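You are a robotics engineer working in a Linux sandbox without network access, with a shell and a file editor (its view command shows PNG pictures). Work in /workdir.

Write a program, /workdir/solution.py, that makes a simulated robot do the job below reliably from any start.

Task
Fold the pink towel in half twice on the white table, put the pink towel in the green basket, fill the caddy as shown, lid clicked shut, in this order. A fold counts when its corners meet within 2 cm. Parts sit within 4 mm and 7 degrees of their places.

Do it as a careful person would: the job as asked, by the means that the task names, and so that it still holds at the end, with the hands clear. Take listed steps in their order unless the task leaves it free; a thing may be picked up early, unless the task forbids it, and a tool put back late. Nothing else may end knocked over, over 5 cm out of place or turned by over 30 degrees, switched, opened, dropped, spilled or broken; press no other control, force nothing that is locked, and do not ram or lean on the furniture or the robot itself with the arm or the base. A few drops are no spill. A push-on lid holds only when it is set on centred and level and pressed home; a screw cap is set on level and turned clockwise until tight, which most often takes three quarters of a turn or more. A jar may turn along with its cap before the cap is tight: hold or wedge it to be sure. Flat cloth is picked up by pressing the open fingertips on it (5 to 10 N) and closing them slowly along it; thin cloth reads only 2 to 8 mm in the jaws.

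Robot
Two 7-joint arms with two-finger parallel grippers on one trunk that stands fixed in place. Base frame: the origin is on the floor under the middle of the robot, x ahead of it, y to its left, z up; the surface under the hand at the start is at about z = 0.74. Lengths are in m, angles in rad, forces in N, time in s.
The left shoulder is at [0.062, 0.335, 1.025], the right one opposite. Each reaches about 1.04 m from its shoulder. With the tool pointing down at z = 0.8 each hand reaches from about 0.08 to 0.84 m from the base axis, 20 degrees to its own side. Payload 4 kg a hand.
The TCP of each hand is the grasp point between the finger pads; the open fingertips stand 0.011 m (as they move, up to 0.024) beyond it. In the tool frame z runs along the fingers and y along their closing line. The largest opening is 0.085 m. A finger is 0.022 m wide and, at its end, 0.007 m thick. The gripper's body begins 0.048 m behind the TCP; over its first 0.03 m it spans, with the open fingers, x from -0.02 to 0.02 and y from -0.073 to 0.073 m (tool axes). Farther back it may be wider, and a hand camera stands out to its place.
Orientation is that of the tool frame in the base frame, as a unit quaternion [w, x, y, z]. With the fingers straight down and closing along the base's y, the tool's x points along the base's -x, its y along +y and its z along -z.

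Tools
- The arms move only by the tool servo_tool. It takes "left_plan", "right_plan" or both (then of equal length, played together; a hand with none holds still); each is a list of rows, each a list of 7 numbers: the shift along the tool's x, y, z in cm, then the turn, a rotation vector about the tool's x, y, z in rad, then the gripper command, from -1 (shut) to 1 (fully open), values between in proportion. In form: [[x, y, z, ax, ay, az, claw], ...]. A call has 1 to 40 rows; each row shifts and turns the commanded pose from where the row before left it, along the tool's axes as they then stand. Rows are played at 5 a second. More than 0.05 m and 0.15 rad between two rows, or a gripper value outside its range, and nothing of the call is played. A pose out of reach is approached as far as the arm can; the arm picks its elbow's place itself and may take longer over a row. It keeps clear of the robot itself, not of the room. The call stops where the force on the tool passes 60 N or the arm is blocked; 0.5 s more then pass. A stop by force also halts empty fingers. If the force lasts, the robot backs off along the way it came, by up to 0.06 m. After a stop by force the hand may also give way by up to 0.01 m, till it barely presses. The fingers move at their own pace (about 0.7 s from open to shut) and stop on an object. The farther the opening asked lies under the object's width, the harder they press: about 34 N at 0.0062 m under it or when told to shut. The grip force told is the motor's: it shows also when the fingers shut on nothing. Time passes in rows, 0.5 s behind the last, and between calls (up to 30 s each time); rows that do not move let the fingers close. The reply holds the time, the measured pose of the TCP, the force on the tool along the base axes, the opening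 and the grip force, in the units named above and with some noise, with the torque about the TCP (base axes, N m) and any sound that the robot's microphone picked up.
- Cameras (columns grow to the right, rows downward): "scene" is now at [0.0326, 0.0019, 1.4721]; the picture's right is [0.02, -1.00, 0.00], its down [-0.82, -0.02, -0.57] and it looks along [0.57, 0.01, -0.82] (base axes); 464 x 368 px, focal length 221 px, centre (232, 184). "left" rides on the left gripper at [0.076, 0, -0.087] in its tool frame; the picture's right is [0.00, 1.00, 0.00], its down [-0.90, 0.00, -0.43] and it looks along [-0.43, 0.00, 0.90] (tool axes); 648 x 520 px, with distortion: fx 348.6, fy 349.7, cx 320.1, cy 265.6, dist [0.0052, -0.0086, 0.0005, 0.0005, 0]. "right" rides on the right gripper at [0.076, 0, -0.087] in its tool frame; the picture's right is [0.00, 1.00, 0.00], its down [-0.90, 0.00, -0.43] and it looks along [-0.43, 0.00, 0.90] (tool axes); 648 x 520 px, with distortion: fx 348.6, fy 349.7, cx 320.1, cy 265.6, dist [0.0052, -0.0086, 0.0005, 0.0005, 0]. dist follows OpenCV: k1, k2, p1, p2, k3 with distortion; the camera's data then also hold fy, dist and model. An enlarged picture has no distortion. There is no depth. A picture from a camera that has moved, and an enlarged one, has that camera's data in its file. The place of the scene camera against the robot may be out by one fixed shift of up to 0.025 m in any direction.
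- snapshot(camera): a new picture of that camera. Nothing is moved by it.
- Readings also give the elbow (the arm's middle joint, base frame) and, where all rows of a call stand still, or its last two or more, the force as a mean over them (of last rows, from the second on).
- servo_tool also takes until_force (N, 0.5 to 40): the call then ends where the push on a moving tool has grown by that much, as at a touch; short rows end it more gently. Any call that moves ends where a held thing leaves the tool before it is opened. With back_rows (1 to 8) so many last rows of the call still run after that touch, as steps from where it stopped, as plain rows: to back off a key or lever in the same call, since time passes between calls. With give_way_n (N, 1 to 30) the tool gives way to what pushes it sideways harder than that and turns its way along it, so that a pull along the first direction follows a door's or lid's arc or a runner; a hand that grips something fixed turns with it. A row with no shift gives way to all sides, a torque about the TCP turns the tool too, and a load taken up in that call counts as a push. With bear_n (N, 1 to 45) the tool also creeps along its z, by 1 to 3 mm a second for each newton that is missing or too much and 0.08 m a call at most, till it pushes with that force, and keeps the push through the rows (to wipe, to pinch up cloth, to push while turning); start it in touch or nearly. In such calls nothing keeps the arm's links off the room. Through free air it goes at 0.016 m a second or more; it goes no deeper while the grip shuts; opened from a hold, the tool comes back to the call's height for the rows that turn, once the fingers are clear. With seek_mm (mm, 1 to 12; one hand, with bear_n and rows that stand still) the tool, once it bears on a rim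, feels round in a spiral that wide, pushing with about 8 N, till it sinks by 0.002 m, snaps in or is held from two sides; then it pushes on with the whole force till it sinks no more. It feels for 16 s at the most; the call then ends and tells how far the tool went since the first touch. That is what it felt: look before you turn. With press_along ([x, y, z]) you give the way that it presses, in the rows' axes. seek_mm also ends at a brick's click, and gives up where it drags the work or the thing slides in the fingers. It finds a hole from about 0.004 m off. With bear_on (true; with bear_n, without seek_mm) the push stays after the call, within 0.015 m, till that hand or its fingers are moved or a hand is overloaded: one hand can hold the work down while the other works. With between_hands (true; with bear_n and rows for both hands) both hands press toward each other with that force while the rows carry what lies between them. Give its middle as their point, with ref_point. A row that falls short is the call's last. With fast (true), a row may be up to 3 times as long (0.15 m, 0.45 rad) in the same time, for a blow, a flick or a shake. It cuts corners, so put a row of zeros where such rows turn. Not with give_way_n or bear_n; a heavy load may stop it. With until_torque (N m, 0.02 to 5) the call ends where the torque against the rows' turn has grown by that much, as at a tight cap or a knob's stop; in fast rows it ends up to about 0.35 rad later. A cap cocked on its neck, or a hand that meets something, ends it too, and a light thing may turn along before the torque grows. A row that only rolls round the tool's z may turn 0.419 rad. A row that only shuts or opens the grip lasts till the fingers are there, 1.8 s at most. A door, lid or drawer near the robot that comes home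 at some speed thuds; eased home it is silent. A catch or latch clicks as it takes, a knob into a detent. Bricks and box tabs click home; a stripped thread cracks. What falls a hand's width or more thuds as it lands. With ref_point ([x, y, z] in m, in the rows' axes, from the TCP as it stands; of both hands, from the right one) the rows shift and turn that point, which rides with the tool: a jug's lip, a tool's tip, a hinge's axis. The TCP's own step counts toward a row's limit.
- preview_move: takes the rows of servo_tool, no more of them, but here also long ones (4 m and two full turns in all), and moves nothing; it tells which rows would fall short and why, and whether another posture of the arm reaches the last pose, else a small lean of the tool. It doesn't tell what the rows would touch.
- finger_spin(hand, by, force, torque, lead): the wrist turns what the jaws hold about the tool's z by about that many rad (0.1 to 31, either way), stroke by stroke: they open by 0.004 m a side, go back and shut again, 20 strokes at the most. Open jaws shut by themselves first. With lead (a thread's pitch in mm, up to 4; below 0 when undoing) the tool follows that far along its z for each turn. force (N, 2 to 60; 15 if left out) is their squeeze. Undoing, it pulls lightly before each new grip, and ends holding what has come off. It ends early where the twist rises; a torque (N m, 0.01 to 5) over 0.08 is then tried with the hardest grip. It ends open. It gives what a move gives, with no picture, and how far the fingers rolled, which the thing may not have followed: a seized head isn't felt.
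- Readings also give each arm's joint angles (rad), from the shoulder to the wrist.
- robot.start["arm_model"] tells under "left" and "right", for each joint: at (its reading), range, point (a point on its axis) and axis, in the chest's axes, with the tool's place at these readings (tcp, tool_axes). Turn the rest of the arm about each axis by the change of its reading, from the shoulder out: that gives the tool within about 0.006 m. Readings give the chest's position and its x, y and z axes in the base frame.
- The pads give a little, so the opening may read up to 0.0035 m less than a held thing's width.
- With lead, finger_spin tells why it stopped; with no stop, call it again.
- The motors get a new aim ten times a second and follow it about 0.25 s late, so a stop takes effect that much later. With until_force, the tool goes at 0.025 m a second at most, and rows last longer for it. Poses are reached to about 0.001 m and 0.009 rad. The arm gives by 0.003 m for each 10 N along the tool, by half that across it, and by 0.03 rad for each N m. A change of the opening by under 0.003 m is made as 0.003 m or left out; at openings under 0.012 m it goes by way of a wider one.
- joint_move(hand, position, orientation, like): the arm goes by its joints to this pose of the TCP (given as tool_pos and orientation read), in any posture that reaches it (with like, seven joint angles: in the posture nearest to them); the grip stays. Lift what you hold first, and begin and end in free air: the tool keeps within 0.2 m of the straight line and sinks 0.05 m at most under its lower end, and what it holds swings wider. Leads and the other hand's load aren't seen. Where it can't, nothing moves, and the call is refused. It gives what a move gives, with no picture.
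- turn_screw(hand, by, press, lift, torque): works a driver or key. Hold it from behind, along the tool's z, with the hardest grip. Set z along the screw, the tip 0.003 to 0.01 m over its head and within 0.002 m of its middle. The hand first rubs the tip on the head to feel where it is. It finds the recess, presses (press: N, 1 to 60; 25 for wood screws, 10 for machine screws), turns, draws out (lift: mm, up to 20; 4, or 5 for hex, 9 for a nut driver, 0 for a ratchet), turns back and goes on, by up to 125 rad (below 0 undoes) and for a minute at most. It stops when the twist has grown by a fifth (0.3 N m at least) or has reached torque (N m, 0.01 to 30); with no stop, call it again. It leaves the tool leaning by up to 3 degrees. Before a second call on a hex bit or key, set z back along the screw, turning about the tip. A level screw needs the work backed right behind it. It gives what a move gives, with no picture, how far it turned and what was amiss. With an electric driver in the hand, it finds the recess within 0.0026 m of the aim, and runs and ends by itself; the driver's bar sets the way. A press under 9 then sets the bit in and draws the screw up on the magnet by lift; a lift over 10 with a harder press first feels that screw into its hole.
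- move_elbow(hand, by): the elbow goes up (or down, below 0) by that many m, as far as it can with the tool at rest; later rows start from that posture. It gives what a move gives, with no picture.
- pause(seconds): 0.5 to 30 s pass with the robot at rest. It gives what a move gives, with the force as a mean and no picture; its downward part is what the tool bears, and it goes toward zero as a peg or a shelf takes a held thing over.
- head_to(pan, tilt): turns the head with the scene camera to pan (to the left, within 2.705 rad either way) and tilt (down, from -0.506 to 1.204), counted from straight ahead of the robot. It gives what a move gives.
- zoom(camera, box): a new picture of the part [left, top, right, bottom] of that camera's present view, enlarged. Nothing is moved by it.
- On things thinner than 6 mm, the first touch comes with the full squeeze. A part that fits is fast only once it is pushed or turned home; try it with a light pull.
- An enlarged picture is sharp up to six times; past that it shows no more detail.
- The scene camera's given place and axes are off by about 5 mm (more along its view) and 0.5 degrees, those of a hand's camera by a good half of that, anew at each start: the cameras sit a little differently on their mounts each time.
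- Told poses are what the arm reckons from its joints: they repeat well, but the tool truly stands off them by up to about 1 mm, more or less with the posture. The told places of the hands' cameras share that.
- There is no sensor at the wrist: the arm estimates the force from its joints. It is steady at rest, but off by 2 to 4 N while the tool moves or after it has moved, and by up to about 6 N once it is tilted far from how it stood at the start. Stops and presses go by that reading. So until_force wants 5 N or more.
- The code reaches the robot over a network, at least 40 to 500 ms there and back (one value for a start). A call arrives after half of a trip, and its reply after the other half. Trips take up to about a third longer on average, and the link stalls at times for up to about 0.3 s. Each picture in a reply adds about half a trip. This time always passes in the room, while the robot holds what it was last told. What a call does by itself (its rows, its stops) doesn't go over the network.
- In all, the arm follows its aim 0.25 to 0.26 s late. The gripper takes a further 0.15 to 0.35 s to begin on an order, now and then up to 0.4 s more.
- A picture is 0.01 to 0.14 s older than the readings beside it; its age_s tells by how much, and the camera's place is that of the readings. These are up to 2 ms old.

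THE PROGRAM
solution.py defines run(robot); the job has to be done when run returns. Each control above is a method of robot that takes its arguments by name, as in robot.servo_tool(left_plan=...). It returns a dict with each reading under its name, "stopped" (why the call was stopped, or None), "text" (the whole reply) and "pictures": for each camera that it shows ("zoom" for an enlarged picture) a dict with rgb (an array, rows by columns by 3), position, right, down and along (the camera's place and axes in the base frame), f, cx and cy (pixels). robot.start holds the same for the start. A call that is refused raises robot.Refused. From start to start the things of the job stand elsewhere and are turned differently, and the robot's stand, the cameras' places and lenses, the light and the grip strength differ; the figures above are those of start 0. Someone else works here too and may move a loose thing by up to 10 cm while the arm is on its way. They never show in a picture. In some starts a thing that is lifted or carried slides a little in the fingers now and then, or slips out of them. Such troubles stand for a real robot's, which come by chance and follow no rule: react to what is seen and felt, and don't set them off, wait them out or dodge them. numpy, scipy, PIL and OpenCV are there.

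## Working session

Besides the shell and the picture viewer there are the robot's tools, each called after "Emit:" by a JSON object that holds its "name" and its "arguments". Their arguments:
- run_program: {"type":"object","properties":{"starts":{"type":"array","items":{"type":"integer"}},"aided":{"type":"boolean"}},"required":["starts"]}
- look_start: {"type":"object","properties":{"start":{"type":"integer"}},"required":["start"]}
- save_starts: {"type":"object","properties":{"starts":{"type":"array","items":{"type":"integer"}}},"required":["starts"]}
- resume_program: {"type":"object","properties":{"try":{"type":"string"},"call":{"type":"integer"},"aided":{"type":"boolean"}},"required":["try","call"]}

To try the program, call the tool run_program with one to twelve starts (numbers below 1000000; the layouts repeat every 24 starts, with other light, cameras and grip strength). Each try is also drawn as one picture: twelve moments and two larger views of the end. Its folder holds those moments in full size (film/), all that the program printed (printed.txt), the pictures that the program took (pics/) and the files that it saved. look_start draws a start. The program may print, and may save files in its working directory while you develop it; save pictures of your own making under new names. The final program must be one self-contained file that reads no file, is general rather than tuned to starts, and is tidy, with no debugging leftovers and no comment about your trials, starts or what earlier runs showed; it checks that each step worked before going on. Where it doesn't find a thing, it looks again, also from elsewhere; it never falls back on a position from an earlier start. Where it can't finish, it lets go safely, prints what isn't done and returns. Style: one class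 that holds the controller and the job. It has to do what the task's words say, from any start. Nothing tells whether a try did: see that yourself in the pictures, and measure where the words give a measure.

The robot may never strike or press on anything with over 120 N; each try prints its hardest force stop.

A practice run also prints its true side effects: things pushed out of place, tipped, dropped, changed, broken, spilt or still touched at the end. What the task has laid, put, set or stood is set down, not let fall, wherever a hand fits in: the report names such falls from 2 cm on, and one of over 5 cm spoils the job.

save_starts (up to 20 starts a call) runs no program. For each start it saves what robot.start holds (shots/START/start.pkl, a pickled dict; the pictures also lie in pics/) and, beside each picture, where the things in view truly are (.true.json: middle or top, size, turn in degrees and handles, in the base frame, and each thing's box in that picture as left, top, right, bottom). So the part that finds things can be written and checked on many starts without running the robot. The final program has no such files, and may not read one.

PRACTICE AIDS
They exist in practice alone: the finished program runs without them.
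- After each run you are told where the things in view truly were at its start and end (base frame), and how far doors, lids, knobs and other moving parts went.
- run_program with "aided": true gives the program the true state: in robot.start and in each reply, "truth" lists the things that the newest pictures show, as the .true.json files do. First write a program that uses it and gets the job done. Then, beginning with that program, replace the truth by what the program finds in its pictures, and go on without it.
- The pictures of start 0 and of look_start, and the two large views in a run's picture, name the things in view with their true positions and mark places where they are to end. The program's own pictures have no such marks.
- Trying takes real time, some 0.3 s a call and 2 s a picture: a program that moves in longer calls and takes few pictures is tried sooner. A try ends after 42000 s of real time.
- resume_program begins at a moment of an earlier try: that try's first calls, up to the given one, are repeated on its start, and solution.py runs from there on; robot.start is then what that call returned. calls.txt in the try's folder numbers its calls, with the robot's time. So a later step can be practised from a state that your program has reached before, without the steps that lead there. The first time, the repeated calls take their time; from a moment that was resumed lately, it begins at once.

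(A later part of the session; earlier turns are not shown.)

Emit:
{"name": "run_program", "arguments": {"starts": [1,2,7,8,13,17,21,22], "aided": true}}

```text
start 1: the program ran to its end; ended at 787 s after 315 calls; force stops 0; side effects: none; picture: runs/036_start1/film.png
truly, at the start (base frame, m): pink towel middle [0.495, 0.018, 0.767], its own corners [[0.517, 0.057, 0.743], [0.428, 0.078, 0.743], [0.444, -0.128, 0.743], [0.584, 0.009, 0.8]], 38% lying open; white table top [0.73, -0.31, 0.74], turned -90.0 degrees; green basket top [0.479, 0.34, 0.744], turned -94.0 degrees; wash caddy middle [0.582, -0.064, 0.758], turned -56.0 degrees; blue soap dish middle [0.448, -0.282, 0.754], turned -103.0 degrees; yellow soap middle [0.423, -0.392, 0.757], turned -103.0 degrees; red tooth mug middle [0.645, -0.296, 0.788], turned 26.0 degrees; toothpaste tube middle [0.569, -0.382, 0.806], turned 164.0 degrees; wooden comb middle [0.568, -0.426, 0.819], turned -103.0 degrees; orange toothbrush middle [0.617, -0.453, 0.833], turned -103.0 degrees; soap dish lid middle [0.536, -0.302, 0.755], turned -103.0 degrees; grey toiletries tray middle [0.529, -0.356, 0.762], turned -103.0 degrees; green basket middle [0.479, 0.34, 0.76], turned -94.0 degrees
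truly, at the end (base frame, m): pink towel middle [0.48, 0.31, 0.761], its own corners [[0.423, 0.407, 0.755], [0.402, 0.396, 0.783], [0.418, 0.185, 0.749], [0.418, 0.407, 0.747]], 35% lying open; green basket top [0.479, 0.34, 0.744], turned -94.0 degrees; wash caddy middle [0.436, -0.697, 0.758], turned -90.0 degrees; blue soap dish middle [0.448, -0.282, 0.754], turned -103.0 degrees; yellow soap middle [0.423, -0.392, 0.757], turned -103.0 degrees; red tooth mug middle [0.645, -0.296, 0.788], turned 26.0 degrees; toothpaste tube middle [0.569, -0.382, 0.806], turned 164.0 degrees; wooden comb middle [0.568, -0.426, 0.819], turned -103.0 degrees; orange toothbrush middle [0.617, -0.453, 0.833], turned -103.0 degrees; soap dish lid middle [0.536, -0.302, 0.755], turned -103.0 degrees; green basket middle [0.479, 0.34, 0.76], turned -94.0 degrees; grey toiletries tray middle [0.529, -0.356, 0.762], turned -103.0 degrees
Starting again with the towel: next sample
Starting again with the towel: the towel's opposite corner does not lie free
END SystemError('done')

start 2: the program ran to its end; ended at 1031 s after 443 calls; force stops 0; side effects: none; picture: runs/036_start2/film.png
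truly, at the start (base frame, m): pink towel middle [0.428, 0.13, 0.759], its own corners [[0.46, 0.133, 0.743], [0.369, 0.223, 0.746], [0.366, -0.005, 0.743], [0.529, 0.11, 0.754]], 36% lying open; white table top [0.68, -0.21, 0.74], turned -90.0 degrees; green basket top [0.424, 0.423, 0.744], turned -99.0 degrees; wash caddy middle [0.575, 0.121, 0.758], turned 108.0 degrees; blue soap dish middle [0.354, -0.225, 0.754], turned -86.0 degrees; yellow soap middle [0.362, -0.337, 0.757], turned -86.0 degrees; red tooth mug middle [0.557, -0.218, 0.788], turned -50.0 degrees; toothpaste tube middle [0.573, -0.073, 0.802], turned 82.0 degrees; wooden comb middle [0.51, -0.33, 0.819], turned -86.0 degrees; orange toothbrush middle [0.565, -0.341, 0.833], turned -86.0 degrees; soap dish lid middle [0.45, -0.239, 0.755], turned -166.0 degrees; grey toiletries tray middle [0.453, -0.273, 0.762], turned -86.0 degrees; green basket middle [0.424, 0.423, 0.76], turned -99.0 degrees
truly, at the end (base frame, m): pink towel middle [0.416, 0.423, 0.76], its own corners [[0.369, 0.515, 0.753], [0.358, 0.508, 0.777], [0.378, 0.51, 0.778], [0.397, 0.503, 0.769]], 26% lying open; white table top [0.68, -0.21, 0.74], turned -90.0 degrees; green basket top [0.424, 0.423, 0.744], turned -99.0 degrees; wash caddy middle [0.411, -0.607, 0.758], turned -90.0 degrees; blue soap dish middle [0.354, -0.225, 0.754], turned -86.0 degrees; yellow soap middle [0.362, -0.337, 0.757], turned -86.0 degrees; red tooth mug middle [0.557, -0.218, 0.788], turned -50.0 degrees; toothpaste tube middle [0.563, -0.527, 0.802], turned -90.0 degrees; wooden comb middle [0.51, -0.33, 0.819], turned -86.0 degrees; orange toothbrush middle [0.565, -0.341, 0.833], turned -86.0 degrees; soap dish lid middle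 [0.45, -0.239, 0.755], turned -166.0 degrees; green basket middle [0.424, 0.423, 0.76], turned -99.0 degrees; grey toiletries tray middle [0.453, -0.273, 0.762], turned -86.0 degrees
Starting again with the towel: next sample
Trying again: the towel slipped
Starting again with the towel: the towel's opposite corner does not lie free
Starting again with the towel: the towel's corner is gone
END SystemError('done')

start 7: the program ran to its end; ended at 1084 s after 425 calls; force stops 0; side effects: none; picture: runs/036_start7/film.png
truly, at the start (base frame, m): pink towel middle [0.388, 0.041, 0.76], its own corners [[0.419, 0.046, 0.743], [0.33, 0.132, 0.746], [0.309, -0.09, 0.743], [0.497, -0.002, 0.78]], 37% lying open; white table top [0.68, -0.31, 0.74], turned -90.0 degrees; green basket top [0.416, 0.31, 0.744], turned -90.0 degrees; wash caddy middle [0.552, -0.029, 0.758], turned 25.0 degrees; blue soap dish middle [0.375, -0.265, 0.754], turned -90.0 degrees; yellow soap middle [0.375, -0.378, 0.757], turned -90.0 degrees; red tooth mug middle [0.508, -0.17, 0.784], turned 90.0 degrees; toothpaste tube middle [0.598, -0.304, 0.806], turned -127.0 degrees; wooden comb middle [0.524, -0.38, 0.819], turned -90.0 degrees; orange toothbrush middle [0.578, -0.395, 0.833], turned -90.0 degrees; soap dish lid middle [0.503, -0.28, 0.755], turned -58.0 degrees; grey toiletries tray middle [0.47, -0.32, 0.762], turned -90.0 degrees; green basket middle [0.416, 0.31, 0.76], turned -90.0 degrees; wash caddy leaflet middle [0.845, -0.039, 0.873], turned -89.0 degrees
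truly, at the end (base frame, m): pink towel middle [0.43, 0.068, 0.753], its own corners [[0.358, 0.133, 0.754], [0.366, 0.134, 0.744], [0.378, 0.156, 0.745], [0.352, 0.131, 0.743]], 28% lying open; white table top [0.68, -0.31, 0.74], turned -90.0 degrees; green basket top [0.416, 0.31, 0.744], turned -90.0 degrees; wash caddy middle [0.41, -0.658, 0.758], turned -90.0 degrees; blue soap dish middle [0.375, -0.265, 0.754], turned -90.0 degrees; yellow soap middle [0.375, -0.378, 0.757], turned -90.0 degrees; red tooth mug middle [0.56, -0.576, 0.784], turned -22.0 degrees; toothpaste tube middle [0.598, -0.304, 0.806], turned -127.0 degrees; wooden comb middle [0.524, -0.38, 0.819], turned -90.0 degrees; orange toothbrush middle [0.578, -0.395, 0.833], turned -90.0 degrees; soap dish lid middle [0.503, -0.28, 0.755], turned -58.0 degrees; green basket middle [0.416, 0.31, 0.76], turned -90.0 degrees; grey toiletries tray middle [0.47, -0.32, 0.762], turned -90.0 degrees
Starting again with the towel: next sample
Starting again with the towel: the towel's opposite corner does not lie free
Starting again with the towel: the towel's opposite corner does not lie free
Starting again with the towel: the fold is not even
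END SystemError('enough')

start 8: the program ran to its end; ended at 263 s after 118 calls; force stops 0; side effects: none; picture: runs/036_start8/film.png
truly, at the start (base frame, m): pink towel middle [0.6, -0.011, 0.763], its own corners [[0.637, -0.004, 0.743], [0.524, 0.063, 0.746], [0.547, -0.153, 0.773], [0.712, -0.018, 0.749]], 35% lying open; white table top [0.78, -0.31, 0.74], turned -90.0 degrees; green basket top [0.522, 0.251, 0.744], turned -90.0 degrees; wash caddy middle [0.65, -0.106, 0.758], turned 11.0 degrees; blue soap dish middle [0.487, -0.288, 0.754], turned -99.0 degrees; yellow soap middle [0.47, -0.4, 0.757], turned -99.0 degrees; red tooth mug middle [0.67, -0.316, 0.788], turned -99.0 degrees; toothpaste tube middle [0.695, -0.406, 0.806], turned -43.0 degrees; wooden comb middle [0.616, -0.424, 0.819], turned -99.0 degrees; orange toothbrush middle [0.667, -0.448, 0.833], turned -99.0 degrees; soap dish lid middle [0.576, -0.302, 0.755], turned -99.0 degrees; grey toiletries tray middle [0.573, -0.357, 0.762], turned -99.0 degrees; green basket middle [0.522, 0.251, 0.76], turned -90.0 degrees
truly, at the end (base frame, m): pink towel middle [0.507, 0.19, 0.772], its own corners [[0.599, 0.214, 0.747], [0.445, 0.184, 0.749], [0.524, 0.116, 0.743], [0.508, 0.227, 0.747]], 23% lying open; white table top [0.78, -0.31, 0.74], turned -90.0 degrees; green basket top [0.522, 0.26, 0.744], turned -90.0 degrees; wash caddy middle [0.65, -0.106, 0.758], turned 11.0 degrees; blue soap dish middle [0.487, -0.288, 0.754], turned -99.0 degrees; yellow soap middle [0.47, -0.4, 0.757], turned -99.0 degrees; red tooth mug middle [0.636, -0.619, 0.784], turned 126.0 degrees; toothpaste tube middle [0.695, -0.406, 0.806], turned -43.0 degrees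; wooden comb middle [0.616, -0.424, 0.819], turned -99.0 degrees; orange toothbrush middle [0.667, -0.448, 0.833], turned -99.0 degrees; soap dish lid middle [0.576, -0.302, 0.755], turned -99.0 degrees; green basket middle [0.522, 0.26, 0.76], turned -90.0 degrees; wash caddy leaflet middle [0.906, -0.089, 0.873], turned -88.0 degrees; grey toiletries tray middle [0.573, -0.357, 0.762], turned -99.0 degrees
Trying again: the towel's corner is gone
Trying again: the towel's corner is gone
Stopped, because the caddy could not be gripped. Not done: fold the towel, put the towel in the basket, set in the soap dish, set in the soap, set in the lid, set in the mug, set in the toothpaste, set in the comb, set in the toothbrush.

start 13: the program ran to its end; ended at 968 s after 378 calls; force stops 0; side effects: none; picture: runs/036_start13/film.png
truly, at the start (base frame, m): pink towel middle [0.516, 0.106, 0.757], its own corners [[0.563, 0.118, 0.743], [0.461, 0.211, 0.747], [0.444, -0.026, 0.743], [0.638, 0.015, 0.744]], 43% lying open; white table top [0.78, -0.21, 0.74], turned -90.0 degrees; green basket top [0.516, 0.428, 0.744], turned -83.0 degrees; wash caddy middle [0.703, 0.089, 0.758], turned 96.0 degrees; blue soap dish middle [0.489, -0.194, 0.754], turned -87.0 degrees; yellow soap middle [0.494, -0.306, 0.757], turned -87.0 degrees; red tooth mug middle [0.687, -0.166, 0.788], turned -19.0 degrees; toothpaste tube middle [0.637, -0.078, 0.802], turned -3.0 degrees; wooden comb middle [0.643, -0.301, 0.819], turned -87.0 degrees; orange toothbrush middle [0.697, -0.314, 0.833], turned -87.0 degrees; soap dish lid middle [0.579, -0.189, 0.755], turned -87.0 degrees; green basket middle [0.516, 0.428, 0.76], turned -83.0 degrees; grey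 toiletries tray middle [0.586, -0.244, 0.762], turned -87.0 degrees
truly, at the end (base frame, m): pink towel middle [0.503, 0.434, 0.761], its own corners [[0.411, 0.464, 0.752], [0.42, 0.486, 0.756], [0.418, 0.482, 0.748], [0.413, 0.461, 0.76]], 25% lying open; white table top [0.78, -0.21, 0.74], turned -90.0 degrees; green basket top [0.516, 0.428, 0.744], turned -83.0 degrees; wash caddy middle [0.478, -0.587, 0.758], turned -90.0 degrees; blue soap dish middle [0.489, -0.194, 0.754], turned -87.0 degrees; yellow soap middle [0.494, -0.306, 0.757], turned -87.0 degrees; red tooth mug middle [0.626, -0.507, 0.784], turned -154.0 degrees; toothpaste tube middle [0.625, -0.606, 0.802], turned -90.0 degrees; wooden comb middle [0.636, -0.394, 0.762], turned 92.0 degrees; orange toothbrush middle [0.697, -0.314, 0.833], turned -87.0 degrees; soap dish lid middle [0.579, -0.189, 0.755], turned -87.0 degrees; green basket middle [0.516, 0.428, 0.76], turned -83.0 degrees; grey toiletries tray middle [0.586, -0.244, 0.762], turned -87.0 degrees
Starting again with the towel: next sample
Trying again: the towel slipped
Starting again with the towel: the towel's opposite corner does not lie free
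END SystemError('done')

start 17: the program ran to its end; ended at 251 s after 112 calls; force stops 0; side effects: none; picture: runs/036_start17/film.png
truly, at the start (base frame, m): pink towel middle [0.439, 0.3, 0.766], its own corners [[0.467, 0.307, 0.743], [0.375, 0.383, 0.743], [0.346, 0.163, 0.743], [0.566, 0.212, 0.771]], 44% lying open; white table top [0.68, -0.01, 0.74], turned -90.0 degrees; green basket top [0.41, 0.602, 0.744], turned -91.0 degrees; wash caddy middle [0.53, 0.271, 0.758], turned 7.0 degrees; blue soap dish middle [0.379, 0.006, 0.754], turned -85.0 degrees; yellow soap middle [0.389, -0.107, 0.757], turned -85.0 degrees; red tooth mug middle [0.598, -0.033, 0.788], turned 126.0 degrees; toothpaste tube middle [0.469, 0.131, 0.802], turned -131.0 degrees; wooden comb middle [0.537, -0.096, 0.819], turned -85.0 degrees; orange toothbrush middle [0.592, -0.107, 0.833], turned -85.0 degrees; soap dish lid middle [0.469, 0.013, 0.755], turned -85.0 degrees; green basket middle [0.41, 0.602, 0.76], turned -91.0 degrees; grey toiletries tray middle [0.479, -0.041, 0.762], turned -85.0 degrees
truly, at the end (base frame, m): pink towel middle [0.403, 0.461, 0.777], its own corners [[0.393, 0.434, 0.743], [0.445, 0.53, 0.747], [0.415, 0.547, 0.798], [0.441, 0.511, 0.764]], 19% lying open; green basket top [0.412, 0.597, 0.744], turned -90.0 degrees; wash caddy middle [0.53, 0.271, 0.758], turned 7.0 degrees; blue soap dish middle [0.379, 0.006, 0.754], turned -85.0 degrees; yellow soap middle [0.389, -0.107, 0.757], turned -85.0 degrees; red tooth mug middle [0.598, -0.033, 0.788], turned 126.0 degrees; toothpaste tube middle [0.564, -0.301, 0.802], turned 90.0 degrees; wooden comb middle [0.537, -0.096, 0.819], turned -85.0 degrees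; soap dish lid middle [0.469, 0.013, 0.755], turned -85.0 degrees; green basket middle [0.412, 0.597, 0.76], turned -90.0 degrees; wash caddy leaflet middle [0.772, 0.226, 0.873], turned -89.0 degrees; grey toiletries tray middle [0.479, -0.041, 0.762], turned -85.0 degrees
Stopped, because the caddy could not be gripped. Not done: fold the towel, put the towel in the basket, set in the soap dish, set in the soap, set in the lid, set in the mug, set in the toothpaste, set in the comb, set in the toothbrush.

start 21: the program ran to its end; ended at 1115 s after 442 calls; force stops 0; side effects: none; picture: runs/036_start21/film.png
truly, at the start (base frame, m): pink towel middle [0.563, -0.029, 0.757], its own corners [[0.592, -0.018, 0.743], [0.5, 0.065, 0.744], [0.497, -0.156, 0.743], [0.674, -0.138, 0.745]], 43% lying open; white table top [0.78, -0.31, 0.74], turned -90.0 degrees; green basket top [0.527, 0.315, 0.744], turned -82.0 degrees; wash caddy middle [0.687, 0.014, 0.758], turned 101.0 degrees; blue soap dish middle [0.465, -0.299, 0.754], turned -89.0 degrees; yellow soap middle [0.466, -0.412, 0.757], turned -89.0 degrees; red tooth mug middle [0.679, -0.319, 0.788], turned 158.0 degrees; toothpaste tube middle [0.52, -0.183, 0.802], turned 123.0 degrees; wooden comb middle [0.614, -0.412, 0.819], turned -89.0 degrees; orange toothbrush middle [0.668, -0.427, 0.833], turned -89.0 degrees; soap dish lid middle [0.578, -0.326, 0.755], turned 76.0 degrees; green basket middle [0.527, 0.315, 0.76], turned -82.0 degrees; grey toiletries tray middle [0.56, -0.353, 0.762], turned -89.0 degrees
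truly, at the end (base frame, m): pink towel middle [0.513, 0.302, 0.762], its own corners [[0.443, 0.338, 0.773], [0.461, 0.371, 0.753], [0.439, 0.36, 0.751], [0.436, 0.358, 0.761]], 23% lying open; white table top [0.78, -0.31, 0.74], turned -90.0 degrees; wash caddy middle [0.487, -0.688, 0.758], turned -90.0 degrees; blue soap dish middle [0.465, -0.299, 0.754], turned -89.0 degrees; yellow soap middle [0.466, -0.412, 0.757], turned -89.0 degrees; red tooth mug middle [0.679, -0.319, 0.788], turned 158.0 degrees; toothpaste tube middle [0.636, -0.614, 0.802], turned 90.0 degrees; wooden comb middle [0.614, -0.412, 0.819], turned -89.0 degrees; orange toothbrush middle [0.668, -0.427, 0.833], turned -89.0 degrees; soap dish lid middle [0.578, -0.326, 0.755], turned 76.0 degrees; green basket middle [0.527, 0.315, 0.76], turned -82.0 degrees; grey toiletries tray middle [0.56, -0.353, 0.762], turned -89.0 degrees
Starting again with the towel: next sample
Starting again with the towel: the towel's opposite corner does not lie free
Starting again with the towel: the towel's opposite corner does not lie free
END SystemError('done')

start 22: the program ran to its end; ended at 1098 s after 427 calls; force stops 0; side effects: none; picture: runs/036_start22/film.png
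truly, at the start (base frame, m): pink towel middle [0.535, -0.004, 0.758], its own corners [[0.581, 0.002, 0.743], [0.486, 0.101, 0.748], [0.425, -0.138, 0.743], [0.638, -0.078, 0.785]], 44% lying open; white table top [0.78, -0.31, 0.74], turned -90.0 degrees; green basket top [0.53, 0.296, 0.744], turned -88.0 degrees; wash caddy middle [0.66, -0.008, 0.758], turned 106.0 degrees; blue soap dish middle [0.479, -0.304, 0.754], turned -92.0 degrees; yellow soap middle [0.476, -0.417, 0.757], turned -92.0 degrees; red tooth mug middle [0.691, -0.344, 0.788], turned 68.0 degrees; toothpaste tube middle [0.543, -0.452, 0.806], turned -146.0 degrees; wooden comb middle [0.624, -0.423, 0.819], turned -92.0 degrees; orange toothbrush middle [0.678, -0.44, 0.833], turned -92.0 degrees; soap dish lid middle [0.585, -0.308, 0.755], turned 165.0 degrees; grey toiletries tray middle [0.573, -0.362, 0.762], turned -92.0 degrees; green basket middle [0.53, 0.296, 0.76], turned -88.0 degrees
truly, at the end (base frame, m): pink towel middle [0.555, -0.013, 0.746], its own corners [[0.481, 0.115, 0.745], [0.468, -0.143, 0.743], [0.458, -0.116, 0.749], [0.492, 0.125, 0.746]], 51% lying open; white table top [0.78, -0.31, 0.74], turned -90.0 degrees; green basket top [0.531, 0.303, 0.744], turned -88.0 degrees; wash caddy middle [0.493, -0.699, 0.758], turned -90.0 degrees; blue soap dish middle [0.479, -0.304, 0.754], turned -92.0 degrees; yellow soap middle [0.476, -0.417, 0.757], turned -92.0 degrees; red tooth mug middle [0.691, -0.344, 0.788], turned 68.0 degrees; toothpaste tube middle [0.543, -0.452, 0.806], turned -146.0 degrees; wooden comb middle [0.624, -0.423, 0.819], turned -92.0 degrees; orange toothbrush middle [0.678, -0.44, 0.833], turned -92.0 degrees; soap dish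 lid middle [0.585, -0.308, 0.755], turned 165.0 degrees; green basket middle [0.531, 0.303, 0.76], turned -88.0 degrees; grey toiletries tray middle [0.573, -0.362, 0.762], turned -92.0 degrees
Trying again: the caddy slipped
Starting again with the towel: the towel slipped
Starting again with the towel: the towel's opposite corner does not lie free
Starting again with the towel: the towel's opposite corner does not lie free
Starting again with the towel: the towel's opposite corner does not lie free
Starting again with the towel: the towel's opposite corner does not lie free
Starting again with the towel: the towel's opposite corner does not lie free
Starting again with the towel: the fold is not even
END SystemError('enough')
```

```bash
cd /workdir; for s in 1 2 7 13 21 22; do echo == $s; grep -h '##\|!!' runs/036_start$s/log.txt | cut -c1-170; done
```

```text
== 1
[95 227s r1336]  ## fold1 (2 1 0 3) A [0.411 0.106 0.743] D C B [5 -7 6] [29 -241 25] [33 -256 0] spread 258
[122 288s r1590]  ## fold2 (2 1 0 3) A [0.4 0.098 0.743] D C B [5 -3 6] [11 11 14] [13 -46 32] spread 57
[122 288s r1590]  ## by [-12.5 18]
[137 330s r1747]  ## nudged (2 1 0 3) A [0.396 0.111 0.743] D C B [4 -9 7] [12 10 13] [0 -37 4] spread 49
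[137 330s r1747]  ## by [-7 11]
[152 371s r1896]  ## nudged (2 1 0 3) A [0.389 0.117 0.743] D C B [3 -8 7] [12 9 15] [-10 -36 2] spread 50
[266 680s r3966]  ## fold1 (3 0 1 2) A [0.431 0.138 0.743] D C B [9 -7 11] [-22 -232 33] [-17 -258 0] spread 259
[293 733s r4239]  ## fold2 (3 0 1 2) A [0.433 0.157 0.743] D C B [7 -6 9] [9 -4 51] [-16 -70 46] spread 72
[315 786s r4480]  ## basket (3 0 1 2) A [0.418 0.407 0.747] D C B [5 0 8] [-16 -11 36] [0 -222 2] spread 222
== 2
[136 291s r1628]  ## fold1 (2 1 0 3) A [0.358 0.193 0.743] D C B [6 13 4] [7 -231 6] [25 -258 0] spread 272
[163 342s r1834]  ## fold2 (2 1 0 3) A [0.352 0.177 0.743] D C B [4 18 4] [6 12 21] [5 -14 25] spread 32
[163 342s r1834]  ## by [-6.5 12]
[178 378s r1944]  ## nudged (2 1 0 3) A [0.349 0.189 0.743] D C B [6 15 1] [5 16 12] [-6 -9 16] spread 27
[178 378s r1944]  ## by [0.5 6]
[193 413s r2081]  ## nudged (2 1 0 3) A [0.351 0.198 0.743] D C B [5 16 3] [4 13 13] [-16 -16 6] spread 38
[221 477s r2428]    !! carry RuntimeError('the towel slipped')
[312 708s r4290]    !! seen_anew RuntimeError("the towel's corner is gone")
[312 708s r4290]   !! take_corners RuntimeError("the towel's corner is gone")
[312 708s r4290]  !! spread_out RuntimeError("the towel's corner is gone")
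[364 844s r5350]  ## fold1 (0 3 2 1) A [0.436 0.21 0.743] D C B [-4 15 35] [-71 -212 8] [-68 -243 0] spread 266
[391 896s r5648]  ## fold2 (0 3 2 1) A [0.392 0.212 0.743] D C B [41 18 4] [23 17 9] [16 -19 21] spread 45
[391 896s r5648]  ## by [-2 12]
[406 936s r5897]  ## nudged (0 3 2 1) A [0.392 0.215 0.743] D C B [41 17 5] [23 11 3] [3 -11 8] spread 47
[406 936s r5897]  ## by [4.5 10.5]
[421 975s r6111]  ## nudged (0 3 2 1) A [0.387 0.214 0.743] D C B [41 17 5] [22 12 3] [4 2 8] spread 44
[443 1031s r6452]  ## basket (0 3 2 1) A [0.369 0.515 0.753] D C B [28 -12 16] [9 -5 25] [-11 -7 24] spread 39
== 7
[125 298s r1560]  ## fold1 (2 1 0 3) A [0.34 0.084 0.743] D C B [5 6 7] [21 -233 8] [30 -257 0] spread 264
[152 368s r1871]  ## fold2 (2 1 0 3) A [0.33 0.068 0.744] D C B [3 9 7] [16 20 14] [29 -1 29] spread 29
[152 368s r1871]  ## by [-24 -3]
[167 407s r2003]  ## nudged (2 1 0 3) A [0.327 0.068 0.744] D C B [3 10 6] [16 20 14] [11 -6 22] spread 26
[167 407s r2003]  ## by [-15 0]
[182 445s r2202]  ## nudged (2 1 0 3) A [0.321 0.072 0.743] D C B [3 9 6] [16 17 13] [-14 -32 0] spread 57
[365 941s r5609]  ## fold1 (1 2 0 3) A [0.386 0.122 0.745] D C B [9 10 32] [-25 -258 1] [-38 -226 1] spread 270
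[392 1001s r6007]  ## fold2 (1 2 0 3) A [0.376 0.111 0.744] D C B [10 24 2] [47 34 21] [24 27 6] spread 58
[392 1001s r6007]  ## by [-33.5 -16.5]
[407 1039s r6189]  ## nudged (1 2 0 3) A [0.364 0.118 0.744] D C B [11 24 0] [-4 -1 22] [-12 -6 1] spread 38
[407 1039s r6189]  ## by [10.5 17.5]
[422 1076s r6375]  ## nudged (1 2 0 3) A [0.366 0.134 0.744] D C B [12 22 1] [-8 -1 10] [-14 -3 -1] spread 36
[425 1084s r6396]  !! folded_shape RuntimeError('the fold is not even')
== 13
[136 327s r1741]  ## fold1 (2 1 0 3) A [0.448 0.185 0.743] D C B [4 -1 17] [24 -235 12] [40 -256 0] spread 259
[163 390s r1989]  ## fold2 (2 1 0 3) A [0.47 0.2 0.743] D C B [5 2 14] [22 17 24] [4 -119 30] spread 137
[191 461s r2366]    !! carry RuntimeError('the towel slipped')
[299 753s r4430]  ## fold1 (2 1 0 3) A [0.447 0.187 0.747] D C B [1 3 10] [18 -237 9] [35 -252 -1] spread 257
[326 812s r4763]  ## fold2 (2 1 0 3) A [0.439 0.163 0.746] D C B [0 4 6] [-8 -13 9] [4 -19 15] spread 23
[326 812s r4763]  ## by [-1 20]
[341 858s r4960]  ## nudged (2 1 0 3) A [0.438 0.171 0.745] D C B [1 2 7] [-8 -13 10] [-3 -17 17] spread 19
[341 858s r4960]  ## by [3 18]
[356 903s r5178]  ## nudged (2 1 0 3) A [0.436 0.175 0.745] D C B [0 3 6] [-9 -12 9] [-5 -12 18] spread 17
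[378 967s r5496]  ## basket (2 1 0 3) A [0.418 0.482 0.748] D C B [2 4 8] [-7 -18 4] [-5 -21 12] spread 26
== 21
[114 270s r1543]  ## fold1 (2 1 0 3) A [0.465 0.08 0.745] D C B [6 -2 6] [21 -239 21] [29 -257 -2] spread 259
[141 326s r1763]  ## fold2 (2 1 0 3) A [0.459 0.098 0.745] D C B [6 1 6] [18 14 14] [39 -7 44] spread 40
[141 326s r1763]  ## by [-28.5 -1]
[156 363s r1891]  ## nudged (2 1 0 3) A [0.456 0.106 0.744] D C B [5 1 6] [3 11 12] [2 -19 29] spread 30
[156 363s r1891]  ## by [-3 6.5]
[171 400s r2016]  ## nudged (2 1 0 3) A [0.447 0.11 0.744] D C B [5 1 5] [-3 10 11] [-6 -22 26] spread 32
[363 928s r5877]  ## fold1 (1 2 3 0) A [0.487 0.114 0.743] D C B [0 2 12] [-35 -236 8] [-25 -256 4] spread 259
[390 984s r6199]  ## fold2 (1 2 3 0) A [0.522 0.149 0.743] D C B [2 4 6] [9 8 18] [22 -17 32] spread 29
[390 984s r6199]  ## by [-17.5 8.5]
[405 1020s r6380]  ## nudged (1 2 3 0) A [0.538 0.15 0.743] D C B [3 4 6] [10 8 18] [11 -11 22] spread 19
[405 1020s r6380]  ## by [-12 5.5]
[420 1058s r6552]  ## nudged (1 2 3 0) A [0.551 0.152 0.743] D C B [3 4 6] [10 7 18] [8 -10 21] spread 17
[442 1114s r6780]  ## basket (1 2 3 0) A [0.461 0.371 0.753] D C B [-22 -11 -2] [-25 -13 8] [-18 -33 20] spread 38
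== 22
[81 189s r951]   !! carry RuntimeError('the towel slipped')
[81 189s r951]  !! trail RuntimeError('the towel slipped')
[426 1098s r6994]  ## fold1 (0 3 2 1) A [0.481 0.115 0.745] D C B [11 10 1] [-23 -231 4] [-13 -258 -2] spread 269
[427 1098s r6995]   !! folded_shape RuntimeError('the fold is not even')
[427 1098s r6995]  !! second_fold RuntimeError('the fold is not even')
```

```bash
cd /workdir && ls runs/036_start1/my | tr '\n' ' '; cat tmp/t15.py; cat tmp/tl.sh
```

```text
004_turn_head.pkl 004_turn_head.png 005_sight.pkl 005_sight.png 007_turn_head.pkl 007_turn_head.png 008_sight.pkl 008_sight.png 010_find_basket.pkl 010_find_basket.png 012_find_parts.pkl 012_find_parts.png 014_find_parts.pkl 014_find_parts.png 016_turn_head.pkl 016_turn_head.png 019_lift_towel.pkl 019_lift_towel.png 022_seen_anew.pkl 022_seen_anew.png 030_locate.pkl 030_locate.png 034_close_in.pkl 034_close_in.png 037_still_there.pkl 037_still_there.png 050_trail.pkl 050_trail.png 053_seen_anew.pkl 053_seen_anew.png 059_upper_corner.pkl 059_upper_corner.png 065_seen_anew.pkl 065_seen_anew.png 070_near_corners.pkl 070_near_corners.png 075_near_corners.pkl 075_near_corners.png 079_seen_anew.pkl 079_seen_anew.png 080_seen_anew.pkl 080_seen_anew.png 085_near_corners.pkl 085_near_corners.png 086_near_corners.pkl 086_near_corners.png 088_near_corners.pkl 088_near_corners.png 095_second2.pkl 095_second2.png 096_folded_shape.pkl 096_folded_shape.png 100_seen_anew.pkl 100_seen_anew.png 101_seen_anew.pkl 101_seen_anew.png 106_second_fold.pkl 106_second_fold.png 116_views.pkl 116_views.png 120_views.pkl 120_views.png 122_views.pkl 122_views.png 131_views.pkl 131_views.png 135_views.pkl 135_views.png 137_views.pkl 137_views.png 146_views.pkl 146_views.png 150_views.pkl 150_views.png 152_views.pkl 152_views.png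 160_hang_anew.pkl 160_hang_anew.png 168_trail.pkl 168_trail.png 173_lift_towel.pkl 173_lift_towel.png 176_seen_anew.pkl 176_seen_anew.png 182_trail.pkl 182_trail.png 185_trail.pkl 185_trail.png 192_trail.pkl 192_trail.png 197_hang_anew.pkl 197_hang_anew.png 205_trail.pkl 205_trail.png 210_lift_towel.pkl 210_lift_towel.png 213_seen_anew.pkl 213_seen_anew.png 221_trail.pkl 221_trail.png 224_seen_anew.pkl 224_seen_anew.png 230_upper_corner.pkl 230_upper_corner.png 236_seen_anew.pkl 236_seen_anew.png 241_near_corners.pkl 241_near_corners.png 246_near_corners.pkl 246_near_corners.png 250_seen_anew.pkl 250_seen_anew.png 251_seen_anew.pkl 251_seen_anew.png 256_near_corners.pkl 256_near_corners.png 257_near_corners.pkl 257_near_corners.png 259_near_corners.pkl 259_near_corners.png 266_second2.pkl 266_second2.png 267_folded_shape.pkl 267_folded_shape.png 271_seen_anew.pkl 271_seen_anew.png 272_seen_anew.pkl 272_seen_anew.png 277_second_fold.pkl 277_second_fold.png 287_views.pkl 287_views.png 291_views.pkl 291_views.png 293_views.pkl 293_views.png 296_folded_shape.pkl 296_folded_shape.png 298_find_basket.pkl 298_find_basket.png 301_seen_anew.pkl 301_seen_anew.png 312_put2.pkl 312_put2.png 315_put2.pkl 315_put2.png exec(open('/workdir/tmp/lib.py').read())
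ims=[]
for n in sys.argv[1:]:
    p,t,_,_=load(n); K=np.array(TT(t,'pink towel')['own_corners']); c=project(p,[K.mean(0)+[0.06,-0.03,0]])[0]; r=p['f']*0.14/np.linalg.norm(K.mean(0)-p['position'])
    M=np.array([[200/r,0,200-c[0]*200/r],[0,200/r,170-c[1]*200/r]])
    im=cv2.warpAffine(p['rgb'],M,(400,340),flags=cv2.INTER_CUBIC); im=np.uint8(np.clip(im*min(1.5,225/np.percentile(im,95)),0,255))
    for k,q in enumerate(project(p,K)):
        u=M@[*q,1]; cv2.circle(im,(int(u[0]),int(u[1])),2,(0,255,255),-1); cv2.putText(im,str(k),(int(u[0])-12,int(u[1])+12),0,.4,(0,255,255))
    ims.append(label(im,n.split('runs/')[1].replace('start','').replace('/my','')[:18]))
save('tmp/m.png',mont(ims,min(4,len(ims))))
#!/bin/bash
# towel log: tl.sh run from to
awk -v a=$2 -v b=$3 '{n=substr($1,2)+0; if(n>=a&&n<=b)print}' runs/$1/log.txt | grep -v -e best_grip -e 'seen caddy' -e still_there -e gather | sed -E 's/ r[0-9]+\]/]/; s/inward=\[[^]]*\] //g; s/(flaw=0\.[0-9]{4})[0-9]*/\1/g; s/  +/ /g; s/ open [0-9.]+ top/ top/' | awk '{k=$0; sub(/^\[[^]]*\]/,"",k); if(!(k in S)||k!~/TOWEL/)print; S[k]=1}' | cut -c1-${4:-190}
```

```bash
cd /workdir && R=runs/036_start; python3 tmp/t15.py ${R}1/my/096_folded_shape.png ${R}1/my/106_second_fold.png ${R}1/my/116_views.png ${R}1/my/146_views.png ${R}13/my/137_folded_shape.png ${R}13/my/147_second_fold.png ${R}13/my/157_views.png ${R}13/my/320_views.png ${R}21/my/115_folded_shape.png ${R}21/my/125_second_fold.png ${R}21/my/135_views.png ${R}21/my/165_views.png
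```

```text
(no output)
```

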